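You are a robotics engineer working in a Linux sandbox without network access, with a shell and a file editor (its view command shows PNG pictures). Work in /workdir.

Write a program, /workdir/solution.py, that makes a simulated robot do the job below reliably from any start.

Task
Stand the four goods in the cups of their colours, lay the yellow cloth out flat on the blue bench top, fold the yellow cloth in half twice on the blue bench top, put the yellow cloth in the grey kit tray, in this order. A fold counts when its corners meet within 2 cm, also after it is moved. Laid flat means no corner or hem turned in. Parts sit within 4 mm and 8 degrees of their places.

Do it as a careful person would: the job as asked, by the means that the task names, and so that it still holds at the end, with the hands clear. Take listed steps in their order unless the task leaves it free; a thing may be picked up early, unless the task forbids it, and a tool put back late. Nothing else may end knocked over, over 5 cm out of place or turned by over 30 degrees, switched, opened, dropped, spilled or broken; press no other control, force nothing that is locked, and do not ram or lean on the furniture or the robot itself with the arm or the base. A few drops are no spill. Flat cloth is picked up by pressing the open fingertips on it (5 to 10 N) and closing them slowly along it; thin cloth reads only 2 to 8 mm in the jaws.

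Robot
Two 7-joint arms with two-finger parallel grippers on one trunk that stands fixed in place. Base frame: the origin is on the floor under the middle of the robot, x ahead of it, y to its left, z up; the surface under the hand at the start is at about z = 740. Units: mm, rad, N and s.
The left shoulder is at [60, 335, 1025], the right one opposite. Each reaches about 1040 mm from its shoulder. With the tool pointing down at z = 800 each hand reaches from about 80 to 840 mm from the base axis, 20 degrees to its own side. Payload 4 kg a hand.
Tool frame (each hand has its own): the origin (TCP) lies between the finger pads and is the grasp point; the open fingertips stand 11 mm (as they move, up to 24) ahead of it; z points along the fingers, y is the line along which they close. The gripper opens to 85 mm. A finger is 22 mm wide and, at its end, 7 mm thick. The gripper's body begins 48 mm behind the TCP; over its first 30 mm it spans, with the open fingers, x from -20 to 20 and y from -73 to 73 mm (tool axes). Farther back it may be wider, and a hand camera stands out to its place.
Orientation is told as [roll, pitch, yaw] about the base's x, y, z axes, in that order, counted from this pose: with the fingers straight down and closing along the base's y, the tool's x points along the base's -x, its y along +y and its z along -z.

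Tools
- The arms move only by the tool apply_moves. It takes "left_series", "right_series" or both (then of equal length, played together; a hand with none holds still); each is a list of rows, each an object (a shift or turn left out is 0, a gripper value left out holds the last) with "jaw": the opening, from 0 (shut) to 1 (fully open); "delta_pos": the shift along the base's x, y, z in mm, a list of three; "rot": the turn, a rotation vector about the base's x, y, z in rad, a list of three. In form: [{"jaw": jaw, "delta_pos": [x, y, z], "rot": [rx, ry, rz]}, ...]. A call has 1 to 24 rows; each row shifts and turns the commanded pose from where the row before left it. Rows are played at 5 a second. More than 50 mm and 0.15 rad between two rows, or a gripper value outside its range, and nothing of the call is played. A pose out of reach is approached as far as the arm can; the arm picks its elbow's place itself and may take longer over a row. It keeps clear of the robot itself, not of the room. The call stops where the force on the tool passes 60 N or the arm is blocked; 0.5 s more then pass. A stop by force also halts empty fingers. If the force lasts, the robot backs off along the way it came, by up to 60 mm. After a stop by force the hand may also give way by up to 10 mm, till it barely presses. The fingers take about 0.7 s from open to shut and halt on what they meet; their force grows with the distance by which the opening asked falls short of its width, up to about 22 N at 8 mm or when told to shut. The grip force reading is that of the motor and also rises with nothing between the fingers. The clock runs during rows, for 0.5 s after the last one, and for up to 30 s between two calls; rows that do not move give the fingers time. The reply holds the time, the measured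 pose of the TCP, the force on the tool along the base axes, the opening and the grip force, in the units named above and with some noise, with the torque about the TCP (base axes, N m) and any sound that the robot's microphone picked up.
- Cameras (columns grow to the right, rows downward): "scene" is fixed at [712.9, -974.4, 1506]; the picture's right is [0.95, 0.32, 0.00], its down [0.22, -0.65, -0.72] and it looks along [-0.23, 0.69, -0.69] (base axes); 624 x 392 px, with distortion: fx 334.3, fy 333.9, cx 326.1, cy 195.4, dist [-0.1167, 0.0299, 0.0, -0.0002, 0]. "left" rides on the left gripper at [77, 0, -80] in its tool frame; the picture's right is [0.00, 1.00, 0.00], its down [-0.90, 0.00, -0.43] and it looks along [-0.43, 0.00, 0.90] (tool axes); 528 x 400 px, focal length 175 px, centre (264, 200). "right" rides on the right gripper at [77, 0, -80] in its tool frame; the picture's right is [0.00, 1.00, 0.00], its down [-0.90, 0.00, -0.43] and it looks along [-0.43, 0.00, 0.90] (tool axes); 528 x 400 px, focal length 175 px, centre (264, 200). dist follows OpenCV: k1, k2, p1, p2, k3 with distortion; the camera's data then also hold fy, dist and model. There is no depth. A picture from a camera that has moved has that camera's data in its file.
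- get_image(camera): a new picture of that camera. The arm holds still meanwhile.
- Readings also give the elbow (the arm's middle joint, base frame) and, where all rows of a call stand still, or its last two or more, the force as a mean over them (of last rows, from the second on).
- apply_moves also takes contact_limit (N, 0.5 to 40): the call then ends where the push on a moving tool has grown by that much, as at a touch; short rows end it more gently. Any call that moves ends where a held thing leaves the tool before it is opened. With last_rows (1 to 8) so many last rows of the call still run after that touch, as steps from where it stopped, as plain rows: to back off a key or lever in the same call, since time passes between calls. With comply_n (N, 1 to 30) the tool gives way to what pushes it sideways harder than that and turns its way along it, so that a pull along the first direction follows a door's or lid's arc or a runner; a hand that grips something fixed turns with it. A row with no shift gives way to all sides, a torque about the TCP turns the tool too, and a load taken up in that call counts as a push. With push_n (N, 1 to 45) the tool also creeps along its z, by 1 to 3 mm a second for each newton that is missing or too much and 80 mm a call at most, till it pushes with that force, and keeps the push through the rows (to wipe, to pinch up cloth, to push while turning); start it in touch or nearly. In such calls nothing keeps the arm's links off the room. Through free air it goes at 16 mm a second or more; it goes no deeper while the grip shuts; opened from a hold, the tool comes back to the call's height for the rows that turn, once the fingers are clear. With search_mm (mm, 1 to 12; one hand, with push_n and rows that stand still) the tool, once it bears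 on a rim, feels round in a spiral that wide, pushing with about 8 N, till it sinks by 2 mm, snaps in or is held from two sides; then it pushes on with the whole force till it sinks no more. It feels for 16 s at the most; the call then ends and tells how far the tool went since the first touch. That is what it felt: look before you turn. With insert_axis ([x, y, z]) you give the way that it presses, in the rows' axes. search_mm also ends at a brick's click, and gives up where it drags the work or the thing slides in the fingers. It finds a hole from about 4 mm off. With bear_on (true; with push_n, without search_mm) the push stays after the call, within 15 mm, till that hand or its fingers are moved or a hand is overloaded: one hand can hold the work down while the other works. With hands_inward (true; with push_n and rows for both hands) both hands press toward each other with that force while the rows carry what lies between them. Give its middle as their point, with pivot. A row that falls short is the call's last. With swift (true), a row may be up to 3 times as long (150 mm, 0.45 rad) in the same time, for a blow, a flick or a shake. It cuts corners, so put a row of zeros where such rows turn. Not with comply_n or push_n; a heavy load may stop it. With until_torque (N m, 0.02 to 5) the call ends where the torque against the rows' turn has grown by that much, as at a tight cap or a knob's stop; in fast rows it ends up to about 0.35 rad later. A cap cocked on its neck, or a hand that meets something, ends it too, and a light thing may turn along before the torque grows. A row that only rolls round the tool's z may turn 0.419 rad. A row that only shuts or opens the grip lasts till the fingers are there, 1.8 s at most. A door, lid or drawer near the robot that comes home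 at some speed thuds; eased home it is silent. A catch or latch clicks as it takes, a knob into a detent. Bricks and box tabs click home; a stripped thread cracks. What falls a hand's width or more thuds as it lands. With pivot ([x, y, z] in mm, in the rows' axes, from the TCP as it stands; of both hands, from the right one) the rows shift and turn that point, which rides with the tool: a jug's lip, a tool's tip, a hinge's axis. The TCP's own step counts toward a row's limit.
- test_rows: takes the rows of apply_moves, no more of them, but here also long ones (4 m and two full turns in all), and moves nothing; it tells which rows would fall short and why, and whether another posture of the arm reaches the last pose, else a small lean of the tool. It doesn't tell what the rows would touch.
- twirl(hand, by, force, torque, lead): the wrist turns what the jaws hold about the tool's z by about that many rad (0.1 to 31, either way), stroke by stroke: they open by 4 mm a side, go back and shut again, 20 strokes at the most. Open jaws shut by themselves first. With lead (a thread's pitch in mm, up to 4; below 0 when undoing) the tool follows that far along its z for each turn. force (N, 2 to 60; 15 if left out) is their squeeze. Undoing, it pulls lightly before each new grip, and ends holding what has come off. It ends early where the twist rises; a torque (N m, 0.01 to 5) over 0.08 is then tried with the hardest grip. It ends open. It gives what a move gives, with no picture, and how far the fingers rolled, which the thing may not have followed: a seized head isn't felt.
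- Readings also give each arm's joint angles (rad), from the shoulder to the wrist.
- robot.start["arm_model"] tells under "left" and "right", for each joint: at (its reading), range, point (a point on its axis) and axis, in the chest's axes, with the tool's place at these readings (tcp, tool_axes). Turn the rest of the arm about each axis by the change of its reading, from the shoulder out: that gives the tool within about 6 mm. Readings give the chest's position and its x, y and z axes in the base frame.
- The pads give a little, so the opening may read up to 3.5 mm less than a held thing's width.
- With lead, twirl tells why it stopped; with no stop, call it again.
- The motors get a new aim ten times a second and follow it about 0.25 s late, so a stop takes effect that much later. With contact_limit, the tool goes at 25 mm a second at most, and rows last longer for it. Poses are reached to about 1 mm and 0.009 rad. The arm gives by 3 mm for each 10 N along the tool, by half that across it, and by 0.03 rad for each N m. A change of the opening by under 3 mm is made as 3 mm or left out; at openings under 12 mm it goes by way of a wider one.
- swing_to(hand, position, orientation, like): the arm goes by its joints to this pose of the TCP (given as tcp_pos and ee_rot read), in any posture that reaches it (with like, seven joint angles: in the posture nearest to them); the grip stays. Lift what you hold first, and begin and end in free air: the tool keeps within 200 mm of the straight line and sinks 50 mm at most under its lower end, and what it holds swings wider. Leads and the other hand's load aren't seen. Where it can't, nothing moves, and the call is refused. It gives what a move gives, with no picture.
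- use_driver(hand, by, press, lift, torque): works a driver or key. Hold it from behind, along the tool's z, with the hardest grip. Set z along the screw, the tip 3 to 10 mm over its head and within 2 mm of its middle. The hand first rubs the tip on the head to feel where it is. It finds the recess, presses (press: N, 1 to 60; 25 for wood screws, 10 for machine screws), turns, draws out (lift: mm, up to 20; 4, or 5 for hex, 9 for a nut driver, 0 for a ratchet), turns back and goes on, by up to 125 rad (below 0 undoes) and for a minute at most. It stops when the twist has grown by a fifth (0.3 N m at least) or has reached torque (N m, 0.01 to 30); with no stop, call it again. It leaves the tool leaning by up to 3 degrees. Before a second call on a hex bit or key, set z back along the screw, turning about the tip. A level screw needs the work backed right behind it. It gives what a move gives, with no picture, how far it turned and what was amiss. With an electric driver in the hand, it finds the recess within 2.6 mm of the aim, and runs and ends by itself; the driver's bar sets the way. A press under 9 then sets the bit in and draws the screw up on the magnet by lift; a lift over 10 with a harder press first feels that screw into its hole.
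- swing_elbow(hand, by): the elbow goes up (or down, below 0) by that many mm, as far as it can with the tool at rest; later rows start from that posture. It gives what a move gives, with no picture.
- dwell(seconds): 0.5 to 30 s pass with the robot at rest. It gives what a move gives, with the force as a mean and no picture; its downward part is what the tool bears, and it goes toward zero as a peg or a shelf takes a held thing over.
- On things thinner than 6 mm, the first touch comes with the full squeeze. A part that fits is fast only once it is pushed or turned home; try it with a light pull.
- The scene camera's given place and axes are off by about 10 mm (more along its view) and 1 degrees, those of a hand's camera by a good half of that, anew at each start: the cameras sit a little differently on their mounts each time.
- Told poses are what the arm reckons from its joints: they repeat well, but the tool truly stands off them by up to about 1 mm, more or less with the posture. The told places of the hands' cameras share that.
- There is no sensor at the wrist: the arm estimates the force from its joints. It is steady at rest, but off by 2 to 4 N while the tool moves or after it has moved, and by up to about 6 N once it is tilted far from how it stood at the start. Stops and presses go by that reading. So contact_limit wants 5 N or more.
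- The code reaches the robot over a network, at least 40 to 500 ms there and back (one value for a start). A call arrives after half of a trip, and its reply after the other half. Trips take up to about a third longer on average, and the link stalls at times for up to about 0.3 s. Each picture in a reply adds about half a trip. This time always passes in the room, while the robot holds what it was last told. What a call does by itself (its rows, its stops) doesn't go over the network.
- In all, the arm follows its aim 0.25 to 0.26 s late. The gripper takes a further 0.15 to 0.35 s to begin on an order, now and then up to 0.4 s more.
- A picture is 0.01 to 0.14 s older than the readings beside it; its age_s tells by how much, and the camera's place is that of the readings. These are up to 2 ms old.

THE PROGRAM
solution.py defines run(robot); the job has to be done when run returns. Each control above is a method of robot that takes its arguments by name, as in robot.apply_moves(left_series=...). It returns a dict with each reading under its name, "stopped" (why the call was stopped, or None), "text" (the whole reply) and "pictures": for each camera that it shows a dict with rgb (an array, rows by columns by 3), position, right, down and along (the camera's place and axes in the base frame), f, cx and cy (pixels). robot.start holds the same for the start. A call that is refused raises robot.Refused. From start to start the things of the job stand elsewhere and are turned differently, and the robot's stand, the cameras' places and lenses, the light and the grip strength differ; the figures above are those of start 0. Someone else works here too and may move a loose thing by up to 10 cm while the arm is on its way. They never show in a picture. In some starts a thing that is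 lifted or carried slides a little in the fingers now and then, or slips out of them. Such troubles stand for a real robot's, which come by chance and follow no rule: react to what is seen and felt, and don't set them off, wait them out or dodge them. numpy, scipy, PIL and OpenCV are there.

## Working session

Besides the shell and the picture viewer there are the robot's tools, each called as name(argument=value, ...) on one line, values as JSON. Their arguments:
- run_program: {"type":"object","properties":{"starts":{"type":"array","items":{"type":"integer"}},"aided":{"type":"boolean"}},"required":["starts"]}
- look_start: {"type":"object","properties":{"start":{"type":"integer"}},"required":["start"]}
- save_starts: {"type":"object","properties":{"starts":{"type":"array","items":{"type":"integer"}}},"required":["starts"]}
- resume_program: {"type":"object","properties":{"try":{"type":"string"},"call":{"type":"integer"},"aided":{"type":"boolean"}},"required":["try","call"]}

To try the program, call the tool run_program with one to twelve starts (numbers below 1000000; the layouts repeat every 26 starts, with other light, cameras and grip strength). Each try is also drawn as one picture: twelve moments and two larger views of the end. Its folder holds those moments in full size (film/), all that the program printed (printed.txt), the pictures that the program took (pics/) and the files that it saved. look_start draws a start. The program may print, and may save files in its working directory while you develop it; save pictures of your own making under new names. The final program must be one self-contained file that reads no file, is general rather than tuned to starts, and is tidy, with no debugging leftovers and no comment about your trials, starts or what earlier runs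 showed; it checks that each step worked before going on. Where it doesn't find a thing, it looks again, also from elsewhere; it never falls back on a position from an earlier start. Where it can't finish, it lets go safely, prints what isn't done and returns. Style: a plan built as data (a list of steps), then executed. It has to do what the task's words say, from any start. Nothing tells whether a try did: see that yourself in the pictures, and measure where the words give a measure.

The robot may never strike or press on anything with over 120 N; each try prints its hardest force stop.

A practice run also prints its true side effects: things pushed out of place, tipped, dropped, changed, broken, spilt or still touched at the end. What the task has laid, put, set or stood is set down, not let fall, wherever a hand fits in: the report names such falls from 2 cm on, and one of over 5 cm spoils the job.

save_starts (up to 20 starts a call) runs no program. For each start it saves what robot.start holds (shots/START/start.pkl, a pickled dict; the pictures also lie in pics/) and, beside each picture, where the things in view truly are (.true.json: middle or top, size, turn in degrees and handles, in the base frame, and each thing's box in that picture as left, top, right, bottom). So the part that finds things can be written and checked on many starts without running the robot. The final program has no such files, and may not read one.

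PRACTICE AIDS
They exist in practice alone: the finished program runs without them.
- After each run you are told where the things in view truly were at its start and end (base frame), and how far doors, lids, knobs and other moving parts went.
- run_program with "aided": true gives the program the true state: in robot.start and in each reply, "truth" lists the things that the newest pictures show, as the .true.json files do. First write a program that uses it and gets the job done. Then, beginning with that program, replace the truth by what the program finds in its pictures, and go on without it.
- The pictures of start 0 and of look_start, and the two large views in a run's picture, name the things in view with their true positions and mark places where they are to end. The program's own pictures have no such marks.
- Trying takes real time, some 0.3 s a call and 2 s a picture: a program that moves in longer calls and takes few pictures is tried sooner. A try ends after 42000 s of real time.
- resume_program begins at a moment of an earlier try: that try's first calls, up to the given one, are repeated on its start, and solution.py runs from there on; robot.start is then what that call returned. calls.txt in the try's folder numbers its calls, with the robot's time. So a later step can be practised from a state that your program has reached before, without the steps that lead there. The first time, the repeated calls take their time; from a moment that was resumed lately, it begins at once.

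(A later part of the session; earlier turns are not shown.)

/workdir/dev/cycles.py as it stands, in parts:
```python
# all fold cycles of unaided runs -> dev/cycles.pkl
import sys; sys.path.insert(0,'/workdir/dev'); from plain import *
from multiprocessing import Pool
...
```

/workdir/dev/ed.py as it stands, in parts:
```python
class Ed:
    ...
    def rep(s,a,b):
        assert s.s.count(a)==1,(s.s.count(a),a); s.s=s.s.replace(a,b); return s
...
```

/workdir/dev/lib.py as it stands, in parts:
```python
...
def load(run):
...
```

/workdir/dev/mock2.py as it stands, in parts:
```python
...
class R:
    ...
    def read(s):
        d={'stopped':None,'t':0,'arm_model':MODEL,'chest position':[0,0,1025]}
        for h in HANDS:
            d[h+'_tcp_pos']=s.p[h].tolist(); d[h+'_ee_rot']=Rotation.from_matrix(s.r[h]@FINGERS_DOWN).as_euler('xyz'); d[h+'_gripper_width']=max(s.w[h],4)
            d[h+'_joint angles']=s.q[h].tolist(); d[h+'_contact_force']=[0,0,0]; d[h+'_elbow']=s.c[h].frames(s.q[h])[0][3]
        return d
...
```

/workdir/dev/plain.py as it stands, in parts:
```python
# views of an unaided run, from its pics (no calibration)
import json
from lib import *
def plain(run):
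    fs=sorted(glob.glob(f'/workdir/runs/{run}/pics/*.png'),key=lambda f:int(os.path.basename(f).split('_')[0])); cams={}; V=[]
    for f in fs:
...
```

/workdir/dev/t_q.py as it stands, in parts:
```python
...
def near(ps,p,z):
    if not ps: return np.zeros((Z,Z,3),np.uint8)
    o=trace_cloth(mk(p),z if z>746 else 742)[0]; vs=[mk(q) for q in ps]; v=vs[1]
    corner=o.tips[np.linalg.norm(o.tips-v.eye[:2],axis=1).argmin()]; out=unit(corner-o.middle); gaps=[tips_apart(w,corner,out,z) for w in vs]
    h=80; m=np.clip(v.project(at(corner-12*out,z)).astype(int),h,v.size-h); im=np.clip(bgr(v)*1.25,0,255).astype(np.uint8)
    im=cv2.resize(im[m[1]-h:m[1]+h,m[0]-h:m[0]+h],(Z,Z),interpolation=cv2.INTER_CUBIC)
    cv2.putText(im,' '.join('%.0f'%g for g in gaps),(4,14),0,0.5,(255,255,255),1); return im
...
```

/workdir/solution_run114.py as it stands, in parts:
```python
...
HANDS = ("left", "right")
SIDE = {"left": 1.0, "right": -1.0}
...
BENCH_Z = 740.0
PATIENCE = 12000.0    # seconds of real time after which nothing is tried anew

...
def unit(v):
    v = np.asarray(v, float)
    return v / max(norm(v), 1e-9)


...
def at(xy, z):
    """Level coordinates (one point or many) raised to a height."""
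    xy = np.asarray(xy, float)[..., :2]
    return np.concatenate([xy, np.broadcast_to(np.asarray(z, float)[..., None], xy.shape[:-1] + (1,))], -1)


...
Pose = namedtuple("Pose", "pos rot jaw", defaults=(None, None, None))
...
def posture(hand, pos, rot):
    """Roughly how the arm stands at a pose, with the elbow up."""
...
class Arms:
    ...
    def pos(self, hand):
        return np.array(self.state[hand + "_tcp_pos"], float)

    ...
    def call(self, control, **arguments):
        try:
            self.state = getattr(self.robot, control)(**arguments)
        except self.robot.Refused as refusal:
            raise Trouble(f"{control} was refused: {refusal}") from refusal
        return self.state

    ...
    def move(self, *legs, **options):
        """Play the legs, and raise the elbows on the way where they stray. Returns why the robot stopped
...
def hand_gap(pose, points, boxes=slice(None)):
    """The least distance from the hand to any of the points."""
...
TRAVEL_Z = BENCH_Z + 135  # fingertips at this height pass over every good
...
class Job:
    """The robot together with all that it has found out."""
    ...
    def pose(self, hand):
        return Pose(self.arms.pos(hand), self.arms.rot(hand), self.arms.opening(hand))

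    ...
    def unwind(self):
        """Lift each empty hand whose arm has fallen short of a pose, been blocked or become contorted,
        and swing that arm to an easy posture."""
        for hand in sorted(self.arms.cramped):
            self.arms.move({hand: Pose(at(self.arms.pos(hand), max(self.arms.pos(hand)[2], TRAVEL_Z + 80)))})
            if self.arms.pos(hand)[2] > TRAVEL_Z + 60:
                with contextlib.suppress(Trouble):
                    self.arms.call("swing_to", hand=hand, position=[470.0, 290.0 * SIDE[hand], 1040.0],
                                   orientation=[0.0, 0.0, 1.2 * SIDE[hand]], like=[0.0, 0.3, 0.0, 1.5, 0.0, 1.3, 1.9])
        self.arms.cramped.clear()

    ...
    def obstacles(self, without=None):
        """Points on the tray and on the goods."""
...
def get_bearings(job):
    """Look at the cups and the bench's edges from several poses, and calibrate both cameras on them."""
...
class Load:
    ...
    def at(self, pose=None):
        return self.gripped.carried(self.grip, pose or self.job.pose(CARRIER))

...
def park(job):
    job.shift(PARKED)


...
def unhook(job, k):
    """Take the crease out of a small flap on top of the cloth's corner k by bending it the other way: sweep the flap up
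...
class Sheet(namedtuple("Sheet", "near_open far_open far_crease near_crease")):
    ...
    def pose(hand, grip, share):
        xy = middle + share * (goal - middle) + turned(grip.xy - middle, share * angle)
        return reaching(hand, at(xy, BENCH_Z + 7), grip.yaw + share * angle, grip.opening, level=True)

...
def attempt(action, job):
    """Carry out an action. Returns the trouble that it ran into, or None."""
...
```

View /workdir/view/a.png

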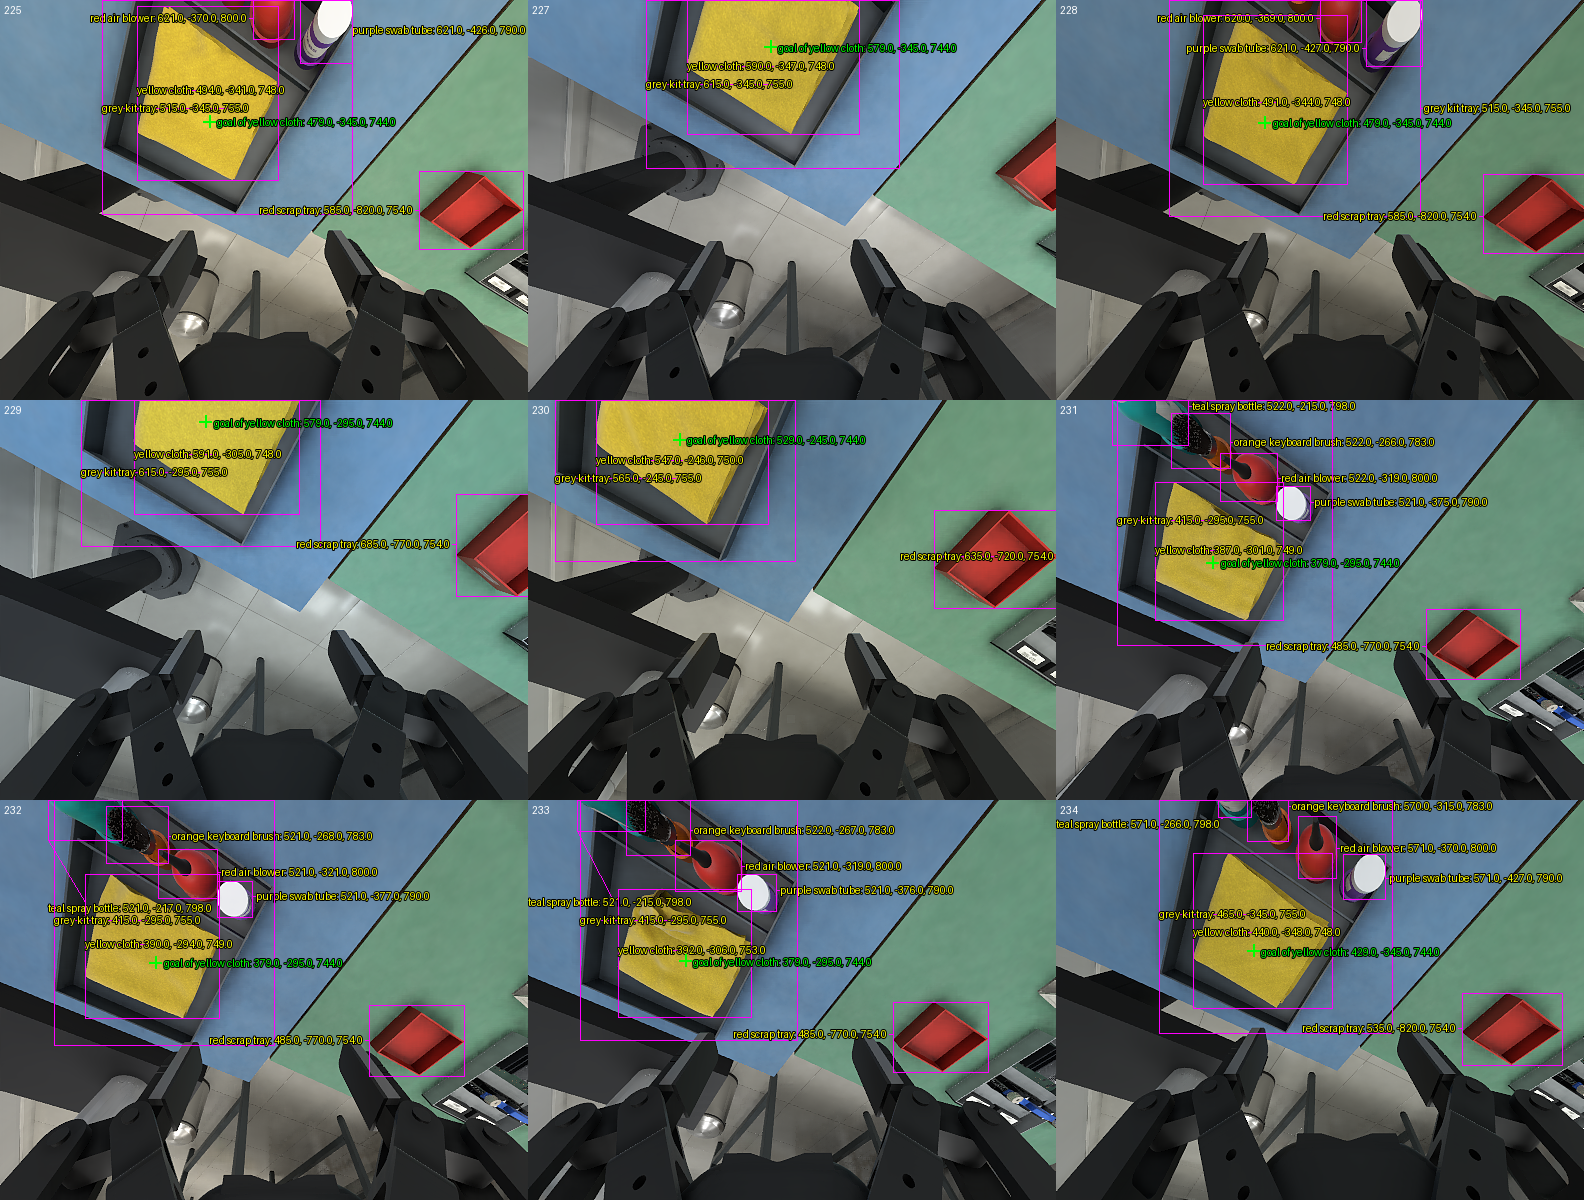

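```bash
cd /workdir; sed -n '1180,$p' runs/114_start226/calls.txt | awk '{print $4}' | sort | uniq -c; grep -n "TRAVEL_Z =\|cramped\|unwind" solution.py | cut -c1-130; sed -n '/^class Arms/,/^class /p' solution.py | sed -n '/def call/,$p' | head -95; grep -A10 "^def open_hands" solution.py; grep -A20 "^def free_hands" solution.py | tail -7
cat > exp/stuck.py <<'E'


def run(robot):
    global look_at_cloth
    pictures = {}
    for hand in HANDS:
        pictures.update(robot.get_image(camera=hand)["pictures"])
    class Shim:
        start = {**robot.dwell(seconds=0.5), "pictures": pictures}
        def __getattr__(self, name):
            return getattr(robot, name)
    job = Job(Shim())
    get_bearings(job)
    park(job)
    class Fake:
        frame = np.array([[216.0, 302.0]]); middle = np.array([383.0, 160.0]); points = np.array([[223.0, 295.0]])
    job.cloth, look_at_cloth, job.heap = Fake, lambda *a: None, np.zeros((0, 3))
    def tell(tag):
        print(tag, [job.arms.pos(h).round().tolist() for h in HANDS], job.arms.state["right_joint angles"], job.arms.cramped)
    print("trouble:", attempt(lambda job: unhook(job, 0), job)); tell("after unhook"); print(job.arms.state["text"][:250])
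    print("park:", attempt(park, job)); tell("park")
    print("free:", attempt(free_hands, job)); tell("freed")
    print("park:", attempt(park, job)); tell("park")
    if job.arms.pos("right")[1] > 0:
        p = job.arms.pos("right")
        print(job.arms.move({"right": Pose(p + at(120 * unit(np.array([470.0, -290.0]) - p[:2]), 0.0))})); tell("aside")
        job.arms.cramped.add("right"); job.unwind(); tell("unwound")
        print("park:", attempt(park, job)); tell("park")
E
cat solution_run114.py exp/stuck.py > solution.py
```

```text
    113 apply_moves
     29 swing_elbow
200:        self.cramped = set(filter(self.contorted, HANDS))
298:            self.cramped |= {hand for hand in series if any(hand in key for key in short) or self.contorted(hand)
832:TRAVEL_Z = BENCH_Z + 135  # fingertips at this height pass over every good
909:    def unwind(self):
912:        for hand in sorted(self.arms.cramped):
918:        self.arms.cramped.clear()
988:    job.unwind()
1465:    job.unwind()
1790:    job.unwind()
2029:    job.unwind()
2893:    Step("find the bench and the tray", get_bearings, Job.unwind, back=0, tries=3),
    def call(self, control, **arguments):
        try:
            self.state = getattr(self.robot, control)(**arguments)
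        except self.robot.Refused as refusal:
            raise Trouble(f"{control} was refused: {refusal}") from refusal
        return self.state

    @staticmethod
    def _turns(hand, start, goal, joint):
        """Split a change of orientation into a roll about the tool's axis, taken the way round that
        the last joint allows from its present angle, and a tilt."""
        tilt = np.cross(start.rot[:, 2], goal.rot[:, 2])
        tilt = unit(tilt) * np.arctan2(norm(tilt), start.rot[:, 2] @ goal.rot[:, 2])
        rest = start.rot.T @ turn(-tilt) @ goal.rot
        roll = np.arctan2(rest[1, 0], rest[0, 0])
        if abs(roll) > 0.7:
            change = posture(hand, goal.pos, goal.rot).roll - joint
            roll += 2 * np.pi * np.round((SIDE[hand] * change - roll) / (2 * np.pi))
        return roll, tilt

    def trace(self, legs):
        """The poses, row by row, of legs given as dicts: hand -> Pose, 'step' (mm a row), 'rows' (at least)."""
        hands = [hand for hand in HANDS if any(hand in leg for leg in legs)]
        path = {hand: [Pose(self.pos(hand), self.rot(hand))] for hand in hands}
        joints = {hand: self.state[hand + "_joint angles"][6] for hand in hands}
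        for leg in legs:
            count, changes = leg.get("rows", 1), {}
            for hand in hands:
                start, goal = path[hand][-1], leg.get(hand, Pose())
                goal = Pose(start.pos if goal.pos is None else np.asarray(goal.pos, float),
                            start.rot if goal.rot is None else goal.rot, goal.jaw)
                roll, tilt = self._turns(hand, start, goal, joints[hand])
                changes[hand] = start, goal, roll, tilt
                count = max(count, int(np.ceil(norm(goal.pos - start.pos) / leg.get("step", 48.0))),
                            int(np.ceil(np.hypot(roll, norm(tilt)) / 0.145)))
            for count in itertools.count(count):
                rows = {hand: [drawn_in(hand, Pose(start.pos + share * (goal.pos - start.pos),
                                                   turn(share * tilt) @ start.rot @ turn(UP * share * roll), goal.jaw))
                               for share in np.arange(1, count + 1) / count]
                        for hand, (start, goal, roll, tilt) in changes.items()}
                if all(norm(a.pos - b.pos) < 49.5 for h in hands for a, b in zip(path[h][-1:] + rows[h], rows[h])):
                    break
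            for hand in hands:
                path[hand] += rows[hand]
                rolls = [posture(hand, pose.pos, pose.rot).roll for pose in rows[hand]]
                joints[hand] = np.unwrap([joints[hand]] + rolls)[-1]
        return path

    def _steady_rows(self, hand, rows, least):
        """How many of the rows, and at least so many, can be played before the elbow strays."""
        joints = np.array(self.state[hand + "_joint angles"], float)
        for count, row in enumerate(rows):
            if count >= least and self.chains[hand].strays(joints, self.side_wall):
                return count
            joints = self.chains[hand].after(joints, row)
        return len(rows)

    def move(self, *legs, **options):
        """Play the legs, and raise the elbows on the way where they stray. Returns why the robot stopped
        or fell short, or None."""
        series = {}
        for hand, poses in self.trace(legs).items():
            rows = series[hand] = []
            for before, after in zip(poses, poses[1:]):
                rows.append({"delta_pos": (after.pos - before.pos).tolist(),
                             "rot": Rotation.from_matrix(after.rot @ before.rot.T).as_rotvec().tolist()})
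                if after.jaw is not None:
                    rows[-1]["jaw"] = float(np.clip(after.jaw / JAW_MAX, 0.0, 1.0))
        least = dict.fromkeys(series, 24 if options else 1)
        while total := len(next(iter(series.values()))):
            size = int(np.ceil(total / np.ceil(total / 24)))
            steady = {hand: self._steady_rows(hand, rows[:size], least[hand]) for hand, rows in series.items()}
            count = min(steady.values())
            part = {hand + "_series": rows[:count] for hand, rows in series.items()}
            reply = self.call("apply_moves", **part, **options)
            short = [key for key in reply if "out of reach" in key]
            self.cramped |= {hand for hand in series if any(hand in key for key in short) or self.contorted(hand)
                             or "blocked" in (reply["stopped"] or "")}
            if reply["stopped"] or short:
                return reply["stopped"] or short[0]
            for hand in series:
                if steady[hand] < min(size, count + 3):
                    if self.call("swing_elbow", hand=hand, by=200.0)["stopped"]:
                        return self.state["stopped"]
                    swung = norm(np.subtract(self.state[hand + "_elbow"], reply[hand + "_elbow"]))
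                    least[hand] = 2 if swung > 10 else 8
                series[hand] = series[hand][count:]
        return None


# ---------------------------------------------------------------- pictures

BENCH_COLOUR = np.array([88.0, 116.0, 142.0])
# Hue (degrees), half width of the hue band, least saturation.
HUES = {"red": (1, 12, 0.42), "orange": (24, 10, 0.45), "yellow": (52, 16, 0.3), "teal": (180, 15, 0.5),
def open_hands(job, shifts, opening):
    """Open the fingers while the hands shift by their level vectors, and lift them off."""
    here = {hand: job.arms.pos(hand) for hand in shifts}
    legs = [{hand: Pose(here[hand] + share * at(shift, 0.0), None, share * opening) for hand, shift in shifts.items()}
            for share in (1 / 3, 2 / 3, 1, 1)]
    job.go(*legs)
    job.draw_back({**{hand: Pose(here[hand] + at(1.3 * shift, 70.0)) for hand, shift in shifts.items()}, "step": 24})


def free_hands(job):
    """Set down whatever cloth the hands still hold, where the bench is clear, and open them."""
        with contextlib.suppress(Trouble):
            open_hands(job, {hand: np.zeros(2) for hand in hands}, 45.0)
    job.overhang = False
    job.unwind()


# ---------------------------------------------------------------- smoothing the cloth with the fingertips
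```

resume_program(try="114_start226", call=1)

```text
start 226: the program crashed; ended at 4 s after 3 calls; force stops 0; side effects: none; picture: runs/115_start226/film.png
truly, at the start (base frame, mm): teal spray bottle middle [466.0, 0.0, 794.0], turned 38.0 degrees; orange keyboard brush middle [671.0, -139.0, 779.0], turned 75.0 degrees; red air blower middle [301.0, -126.0, 796.0], turned 85.0 degrees; purple swab tube middle [510.0, -88.0, 786.0], turned -134.0 degrees; yellow cloth middle [399.0, 237.0, 761.0], its own corners [[363.0, 213.0, 741.0], [437.0, 145.0, 741.0], [374.0, 153.0, 741.0], [444.0, 344.0, 743.0]], 22% lying open; blue bench top top [505.0, -5.0, 740.0], turned -90.0 degrees; grey kit tray top [379.0, -295.0, 744.0], turned -90.0 degrees; grey kit tray middle [415.0, -295.0, 755.0], turned -90.0 degrees
truly, at the end (base frame, mm): teal spray bottle middle [466.0, 0.0, 794.0], turned 38.0 degrees; orange keyboard brush middle [671.0, -139.0, 779.0], turned 75.0 degrees; red air blower middle [301.0, -126.0, 796.0], turned 85.0 degrees; purple swab tube middle [510.0, -88.0, 786.0], turned -134.0 degrees; yellow cloth middle [399.0, 237.0, 761.0], its own corners [[363.0, 213.0, 741.0], [437.0, 145.0, 741.0], [374.0, 153.0, 741.0], [444.0, 344.0, 743.0]], 22% lying open; blue bench top top [505.0, -5.0, 740.0], turned -90.0 degrees; grey kit tray top [379.0, -295.0, 744.0], turned -90.0 degrees; grey kit tray middle [415.0, -295.0, 755.0], turned -90.0 degrees
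Traceback (most recent call last):
  File "solution.py", line 2945, in run
    job = Job(Shim())
  File "solution.py", line 844, in __init__
    self.robot, self.arms = robot, Arms(robot)
                                   ~~~~^^^^^^^
  File "solution.py", line 198, in __init__
    self.chains = {hand: Chain(self.state["arm_model"][hand], self.state["chest position"]) for hand in HANDS}
                               ~~~~~~~~~~^^^^^^^^^^^^^
KeyError: 'arm_model'
```

```bash
cd /workdir; python3 - <<'E'
import pickle,glob,json,numpy as np
s=pickle.load(open(sorted(glob.glob('shots/*/start.pkl'))[0],'rb'))
m=json.dumps(s['arm_model'],default=lambda a:a.tolist())
t=open('exp/stuck.py').read().replace('"pictures": pictures}','"pictures": pictures, "arm_model": MODEL}')
open('exp/stuck.py','w').write('\nimport json\nMODEL = json.loads(%r)\n'%m+t)
E
cat solution_run114.py exp/stuck.py > solution.py; python3 -c "import solution"
```

```text
(no output)
```

resume_program(try="114_start226", call=1)

```text
start 226: the program ran to its end; ended at 72 s after 40 calls; force stops 0; side effects: none; picture: runs/116_start226/film.png
truly, at the start (base frame, mm): teal spray bottle middle [466.0, 0.0, 794.0], turned 38.0 degrees; orange keyboard brush middle [671.0, -139.0, 779.0], turned 75.0 degrees; red air blower middle [301.0, -126.0, 796.0], turned 85.0 degrees; purple swab tube middle [510.0, -88.0, 786.0], turned -134.0 degrees; yellow cloth middle [399.0, 237.0, 761.0], its own corners [[363.0, 213.0, 741.0], [437.0, 145.0, 741.0], [374.0, 153.0, 741.0], [444.0, 344.0, 743.0]], 22% lying open; blue bench top top [505.0, -5.0, 740.0], turned -90.0 degrees; grey kit tray top [379.0, -295.0, 744.0], turned -90.0 degrees; grey kit tray middle [415.0, -295.0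, 755.0], turned -90.0 degrees
truly, at the end (base frame, mm): teal spray bottle middle [466.0, 0.0, 794.0], turned 38.0 degrees; red air blower middle [301.0, -126.0, 796.0], turned 85.0 degrees; yellow cloth middle [399.0, 237.0, 761.0], its own corners [[363.0, 213.0, 741.0], [437.0, 145.0, 741.0], [374.0, 153.0, 741.0], [444.0, 344.0, 743.0]], 22% lying open; blue bench top top [505.0, -5.0, 740.0], turned -90.0 degrees; grey kit tray top [379.0, -295.0, 744.0], turned -90.0 degrees; grey kit tray middle [415.0, -295.0, 755.0], turned -90.0 degrees; red scrap tray middle [485.0, -770.0, 754.0], turned -90.0 degrees
trouble: right hand out of reach, approached as far as the arm can
after unhook [[599.0, 369.0, 1151.0], [205.0, 310.0, 804.0]] [1.22, 1.082, -0.342, 0.899, 0.323, 1.204, -0.642] {'right'}
t: 47.7
left_tcp_pos: [598.7, 369.1, 1150.8]
left_ee_rot: [0.003, -0.001, 3.14]
left_contact_force: [0.4, -0.3, -0.6]
left_torque: [0.2, 0.26, 0.26]
left_gripper_width: 85.1
left_gripper_force: 0.1
left_joint angles: [-0.269, 0.651, -0.567, 0.668, 0.
park: right hand out of reach, approached as far as the arm can
park [[599.0, 369.0, 1151.0], [205.0, 310.0, 804.0]] [1.22, 1.082, -0.342, 0.899, 0.323, 1.204, -0.642] {'right'}
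free: None
freed [[599.0, 370.0, 1151.0], [205.0, 310.0, 804.0]] [1.22, 1.082, -0.342, 0.899, 0.323, 1.204, -0.642] set()
park: right hand out of reach, approached as far as the arm can
park [[599.0, 370.0, 1151.0], [205.0, 310.0, 804.0]] [1.22, 1.082, -0.342, 0.899, 0.323, 1.204, -0.642] {'right'}
None
aside [[599.0, 370.0, 1151.0], [253.0, 202.0, 804.0]] [1.025, 0.885, -0.372, 1.365, 0.354, 0.955, -0.613] {'right'}
unwound [[599.0, 370.0, 1151.0], [470.0, -290.0, 1040.0]] [0.04, 0.264, -0.073, 1.573, 0.023, 1.306, 1.82] set()
park: None
park [[469.0, 360.0, 950.0], [459.0, -450.0, 950.0]] [-0.086, 0.358, 0.288, 1.759, -0.12, 1.042, 0.965] set()
```

```bash
cd /workdir; grep -A12 "^def hand_gap" solution_run114.py; grep -n "^class Tray" solution_run114.py; python3 - <<'E'
import sys; sys.path.insert(0,'/workdir/dev')
from ed import Ed
with Ed('src/50_job.py') as e:
    e.rep('''    def unwind(self):
''','''    def lift_clear(self, hand):
        """Lift a hand high enough for its arm to swing. Returns whether it got there."""
        self.arms.move({hand: Pose(at(self.arms.pos(hand), max(self.arms.pos(hand)[2], TRAVEL_Z + 80)))})
        return self.arms.pos(hand)[2] > TRAVEL_Z + 60

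    def sidestep(self, hand, place):
        """Move a hand some way toward a place at its present height, if nothing stands near."""
        here = self.pose(hand)
        way = at(unit((place - here.pos)[:2]), 0.0)
        poses = [here._replace(pos=here.pos + distance * way) for distance in (40, 80, 120)]
        if self.tray and min(hand_gap(pose, self.obstacles()) for pose in poses) > 15:
            self.arms.move({hand: Pose(poses[-1].pos)})

    def unwind(self):
''')
    e.rep('''        and swing that arm to an easy posture."""''','''        and swing that arm to an easy posture. A hand that cannot rise where it is first goes toward its own side."""''')
    e.rep('''            self.arms.move({hand: Pose(at(self.arms.pos(hand), max(self.arms.pos(hand)[2], TRAVEL_Z + 80)))})
            if self.arms.pos(hand)[2] > TRAVEL_Z + 60:
                with contextlib.suppress(Trouble):
                    self.arms.call("swing_to", hand=hand, position=[470.0, 290.0 * SIDE[hand], 1040.0],
                                   orientation=[0.0, 0.0, 1.2 * SIDE[hand]], like=[0.0, 0.3, 0.0, 1.5, 0.0, 1.3, 1.9])
''','''            home = [470.0, 290.0 * SIDE[hand], 1040.0]
            if not self.lift_clear(hand):
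                self.sidestep(hand, np.array(home))
                if not self.lift_clear(hand):
                    continue
            with contextlib.suppress(Trouble):
                self.arms.call("swing_to", hand=hand, position=home, orientation=[0.0, 0.0, 1.2 * SIDE[hand]],
                               like=[0.0, 0.3, 0.0, 1.5, 0.0, 1.3, 1.9])
''')
with Ed('src/10_head.py') as e:
    e.rep("PATIENCE = 12000.0","PATIENCE = 36000.0")
t=open('src/90_plan.py').read().replace('tries=7','tries=10'); open('src/90_plan.py','w').write(t)
E
python3 dev/final.py; cp solution.py solution_final.py; cat solution_final.py exp/stuck.py > solution.py; python3 -c "import solution"
```

```text
def hand_gap(pose, points, boxes=slice(None)):
    """The least distance from the hand to any of the points."""
    if not len(points):
        return 99.0
    middles, halves = hand_boxes(pose.jaw)
    over = np.abs(((points - pose.pos) @ pose.rot)[:, None] - middles[boxes]) - halves[boxes]
    return float((np.linalg.norm(np.maximum(over, 0), axis=2) + np.minimum(over.max(2), 0)).min())


TRAVEL_Z = BENCH_Z + 135  # fingertips at this height pass over every good


def above(pose, z=TRAVEL_Z):
447:class Tray(namedtuple("Tray", "x y yaw")):
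2950 lines; 0 over 120; 0 over 125; 0 over 130;
```

resume_program(try="114_start226", call=1)

```text
start 226: the program ran to its end; ended at 77 s after 42 calls; force stops 0; side effects: none; picture: runs/117_start226/film.png
truly, at the start (base frame, mm): teal spray bottle middle [466.0, 0.0, 794.0], turned 38.0 degrees; orange keyboard brush middle [671.0, -139.0, 779.0], turned 75.0 degrees; red air blower middle [301.0, -126.0, 796.0], turned 85.0 degrees; purple swab tube middle [510.0, -88.0, 786.0], turned -134.0 degrees; yellow cloth middle [399.0, 237.0, 761.0], its own corners [[363.0, 213.0, 741.0], [437.0, 145.0, 741.0], [374.0, 153.0, 741.0], [444.0, 344.0, 743.0]], 22% lying open; blue bench top top [505.0, -5.0, 740.0], turned -90.0 degrees; grey kit tray top [379.0, -295.0, 744.0], turned -90.0 degrees; grey kit tray middle [415.0, -295.0, 755.0], turned -90.0 degrees
truly, at the end (base frame, mm): teal spray bottle middle [466.0, 0.0, 794.0], turned 38.0 degrees; red air blower middle [301.0, -126.0, 796.0], turned 85.0 degrees; yellow cloth middle [399.0, 237.0, 761.0], its own corners [[363.0, 213.0, 741.0], [437.0, 145.0, 741.0], [374.0, 153.0, 741.0], [444.0, 344.0, 743.0]], 22% lying open; blue bench top top [505.0, -5.0, 740.0], turned -90.0 degrees; grey kit tray top [379.0, -295.0, 744.0], turned -90.0 degrees; grey kit tray middle [415.0, -295.0, 755.0], turned -90.0 degrees; red scrap tray middle [485.0, -770.0, 754.0], turned -90.0 degrees
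trouble: right hand out of reach, approached as far as the arm can
after unhook [[599.0, 370.0, 1151.0], [205.0, 310.0, 814.0]] [1.021, 1.251, -1.087, 0.88, 1.014, 1.428, -0.923] {'right'}
t: 49.1
left_tcp_pos: [599.0, 370.3, 1150.7]
left_ee_rot: [-0.003, -0.002, 3.14]
left_contact_force: [-0.2, 0.4, 0.2]
left_torque: [-0.08, 0.19, 0.25]
left_gripper_width: 85.1
left_gripper_force: 0.1
left_joint angles: [-0.262, 0.654, -0.557, 0.661, 
park: right hand out of reach, approached as far as the arm can
park [[599.0, 370.0, 1151.0], [205.0, 310.0, 814.0]] [1.021, 1.251, -1.087, 0.881, 1.014, 1.428, -0.923] {'right'}
free: None
freed [[599.0, 370.0, 1151.0], [470.0, -290.0, 1039.0]] [0.052, 0.262, -0.049, 1.576, 0.009, 1.302, 1.836] set()
park: None
park [[470.0, 360.0, 949.0], [460.0, -450.0, 951.0]] [-0.096, 0.356, 0.271, 1.752, -0.11, 1.049, 0.951] set()
```

```bash
cd /workdir; cp solution_final.py solution.py; python3 -c "import solution; print(solution.run.__code__.co_firstlineno, len(solution.PLAN))"; diff solution_run114.py solution.py | grep -c '^[<>]'; grep -nEi "debug|truth|open\(|pickle|imwrite|json|start [0-9]|run [0-9]|trial|VAR\[" solution.py | head; tail -24 solution.py
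```

```text
2931 8
38
    except (ArithmeticError, IndexError, ValueError, cv2.error) as error:
        return Spoilt(f"what was seen makes no sense ({error})")
    return None


def run(robot):
    job, index, failures, repeating = Job(robot), 0, [0] * len(PLAN), False
    while index < len(PLAN):
        step = PLAN[index]
        trouble = attempt(step.action, job)
        if trouble is None:
            print(f"Done: {step.title} (at {job.arms.state['t']:.0f} s).")
            index, repeating = index + 1, False
            continue
        print(f"Could not {step.title}: {trouble}.")
        attempt(step.release, job)
        failures[index] += 1
        if failures[index] == step.tries or job.overdue:
            attempt(park, job)
            print("Not done: " + "; ".join(step.title for step in PLAN[index:]) + ".")
            return
        repeating = not (repeating or isinstance(trouble, Spoilt))
        if not repeating:
            index -= step.back
```

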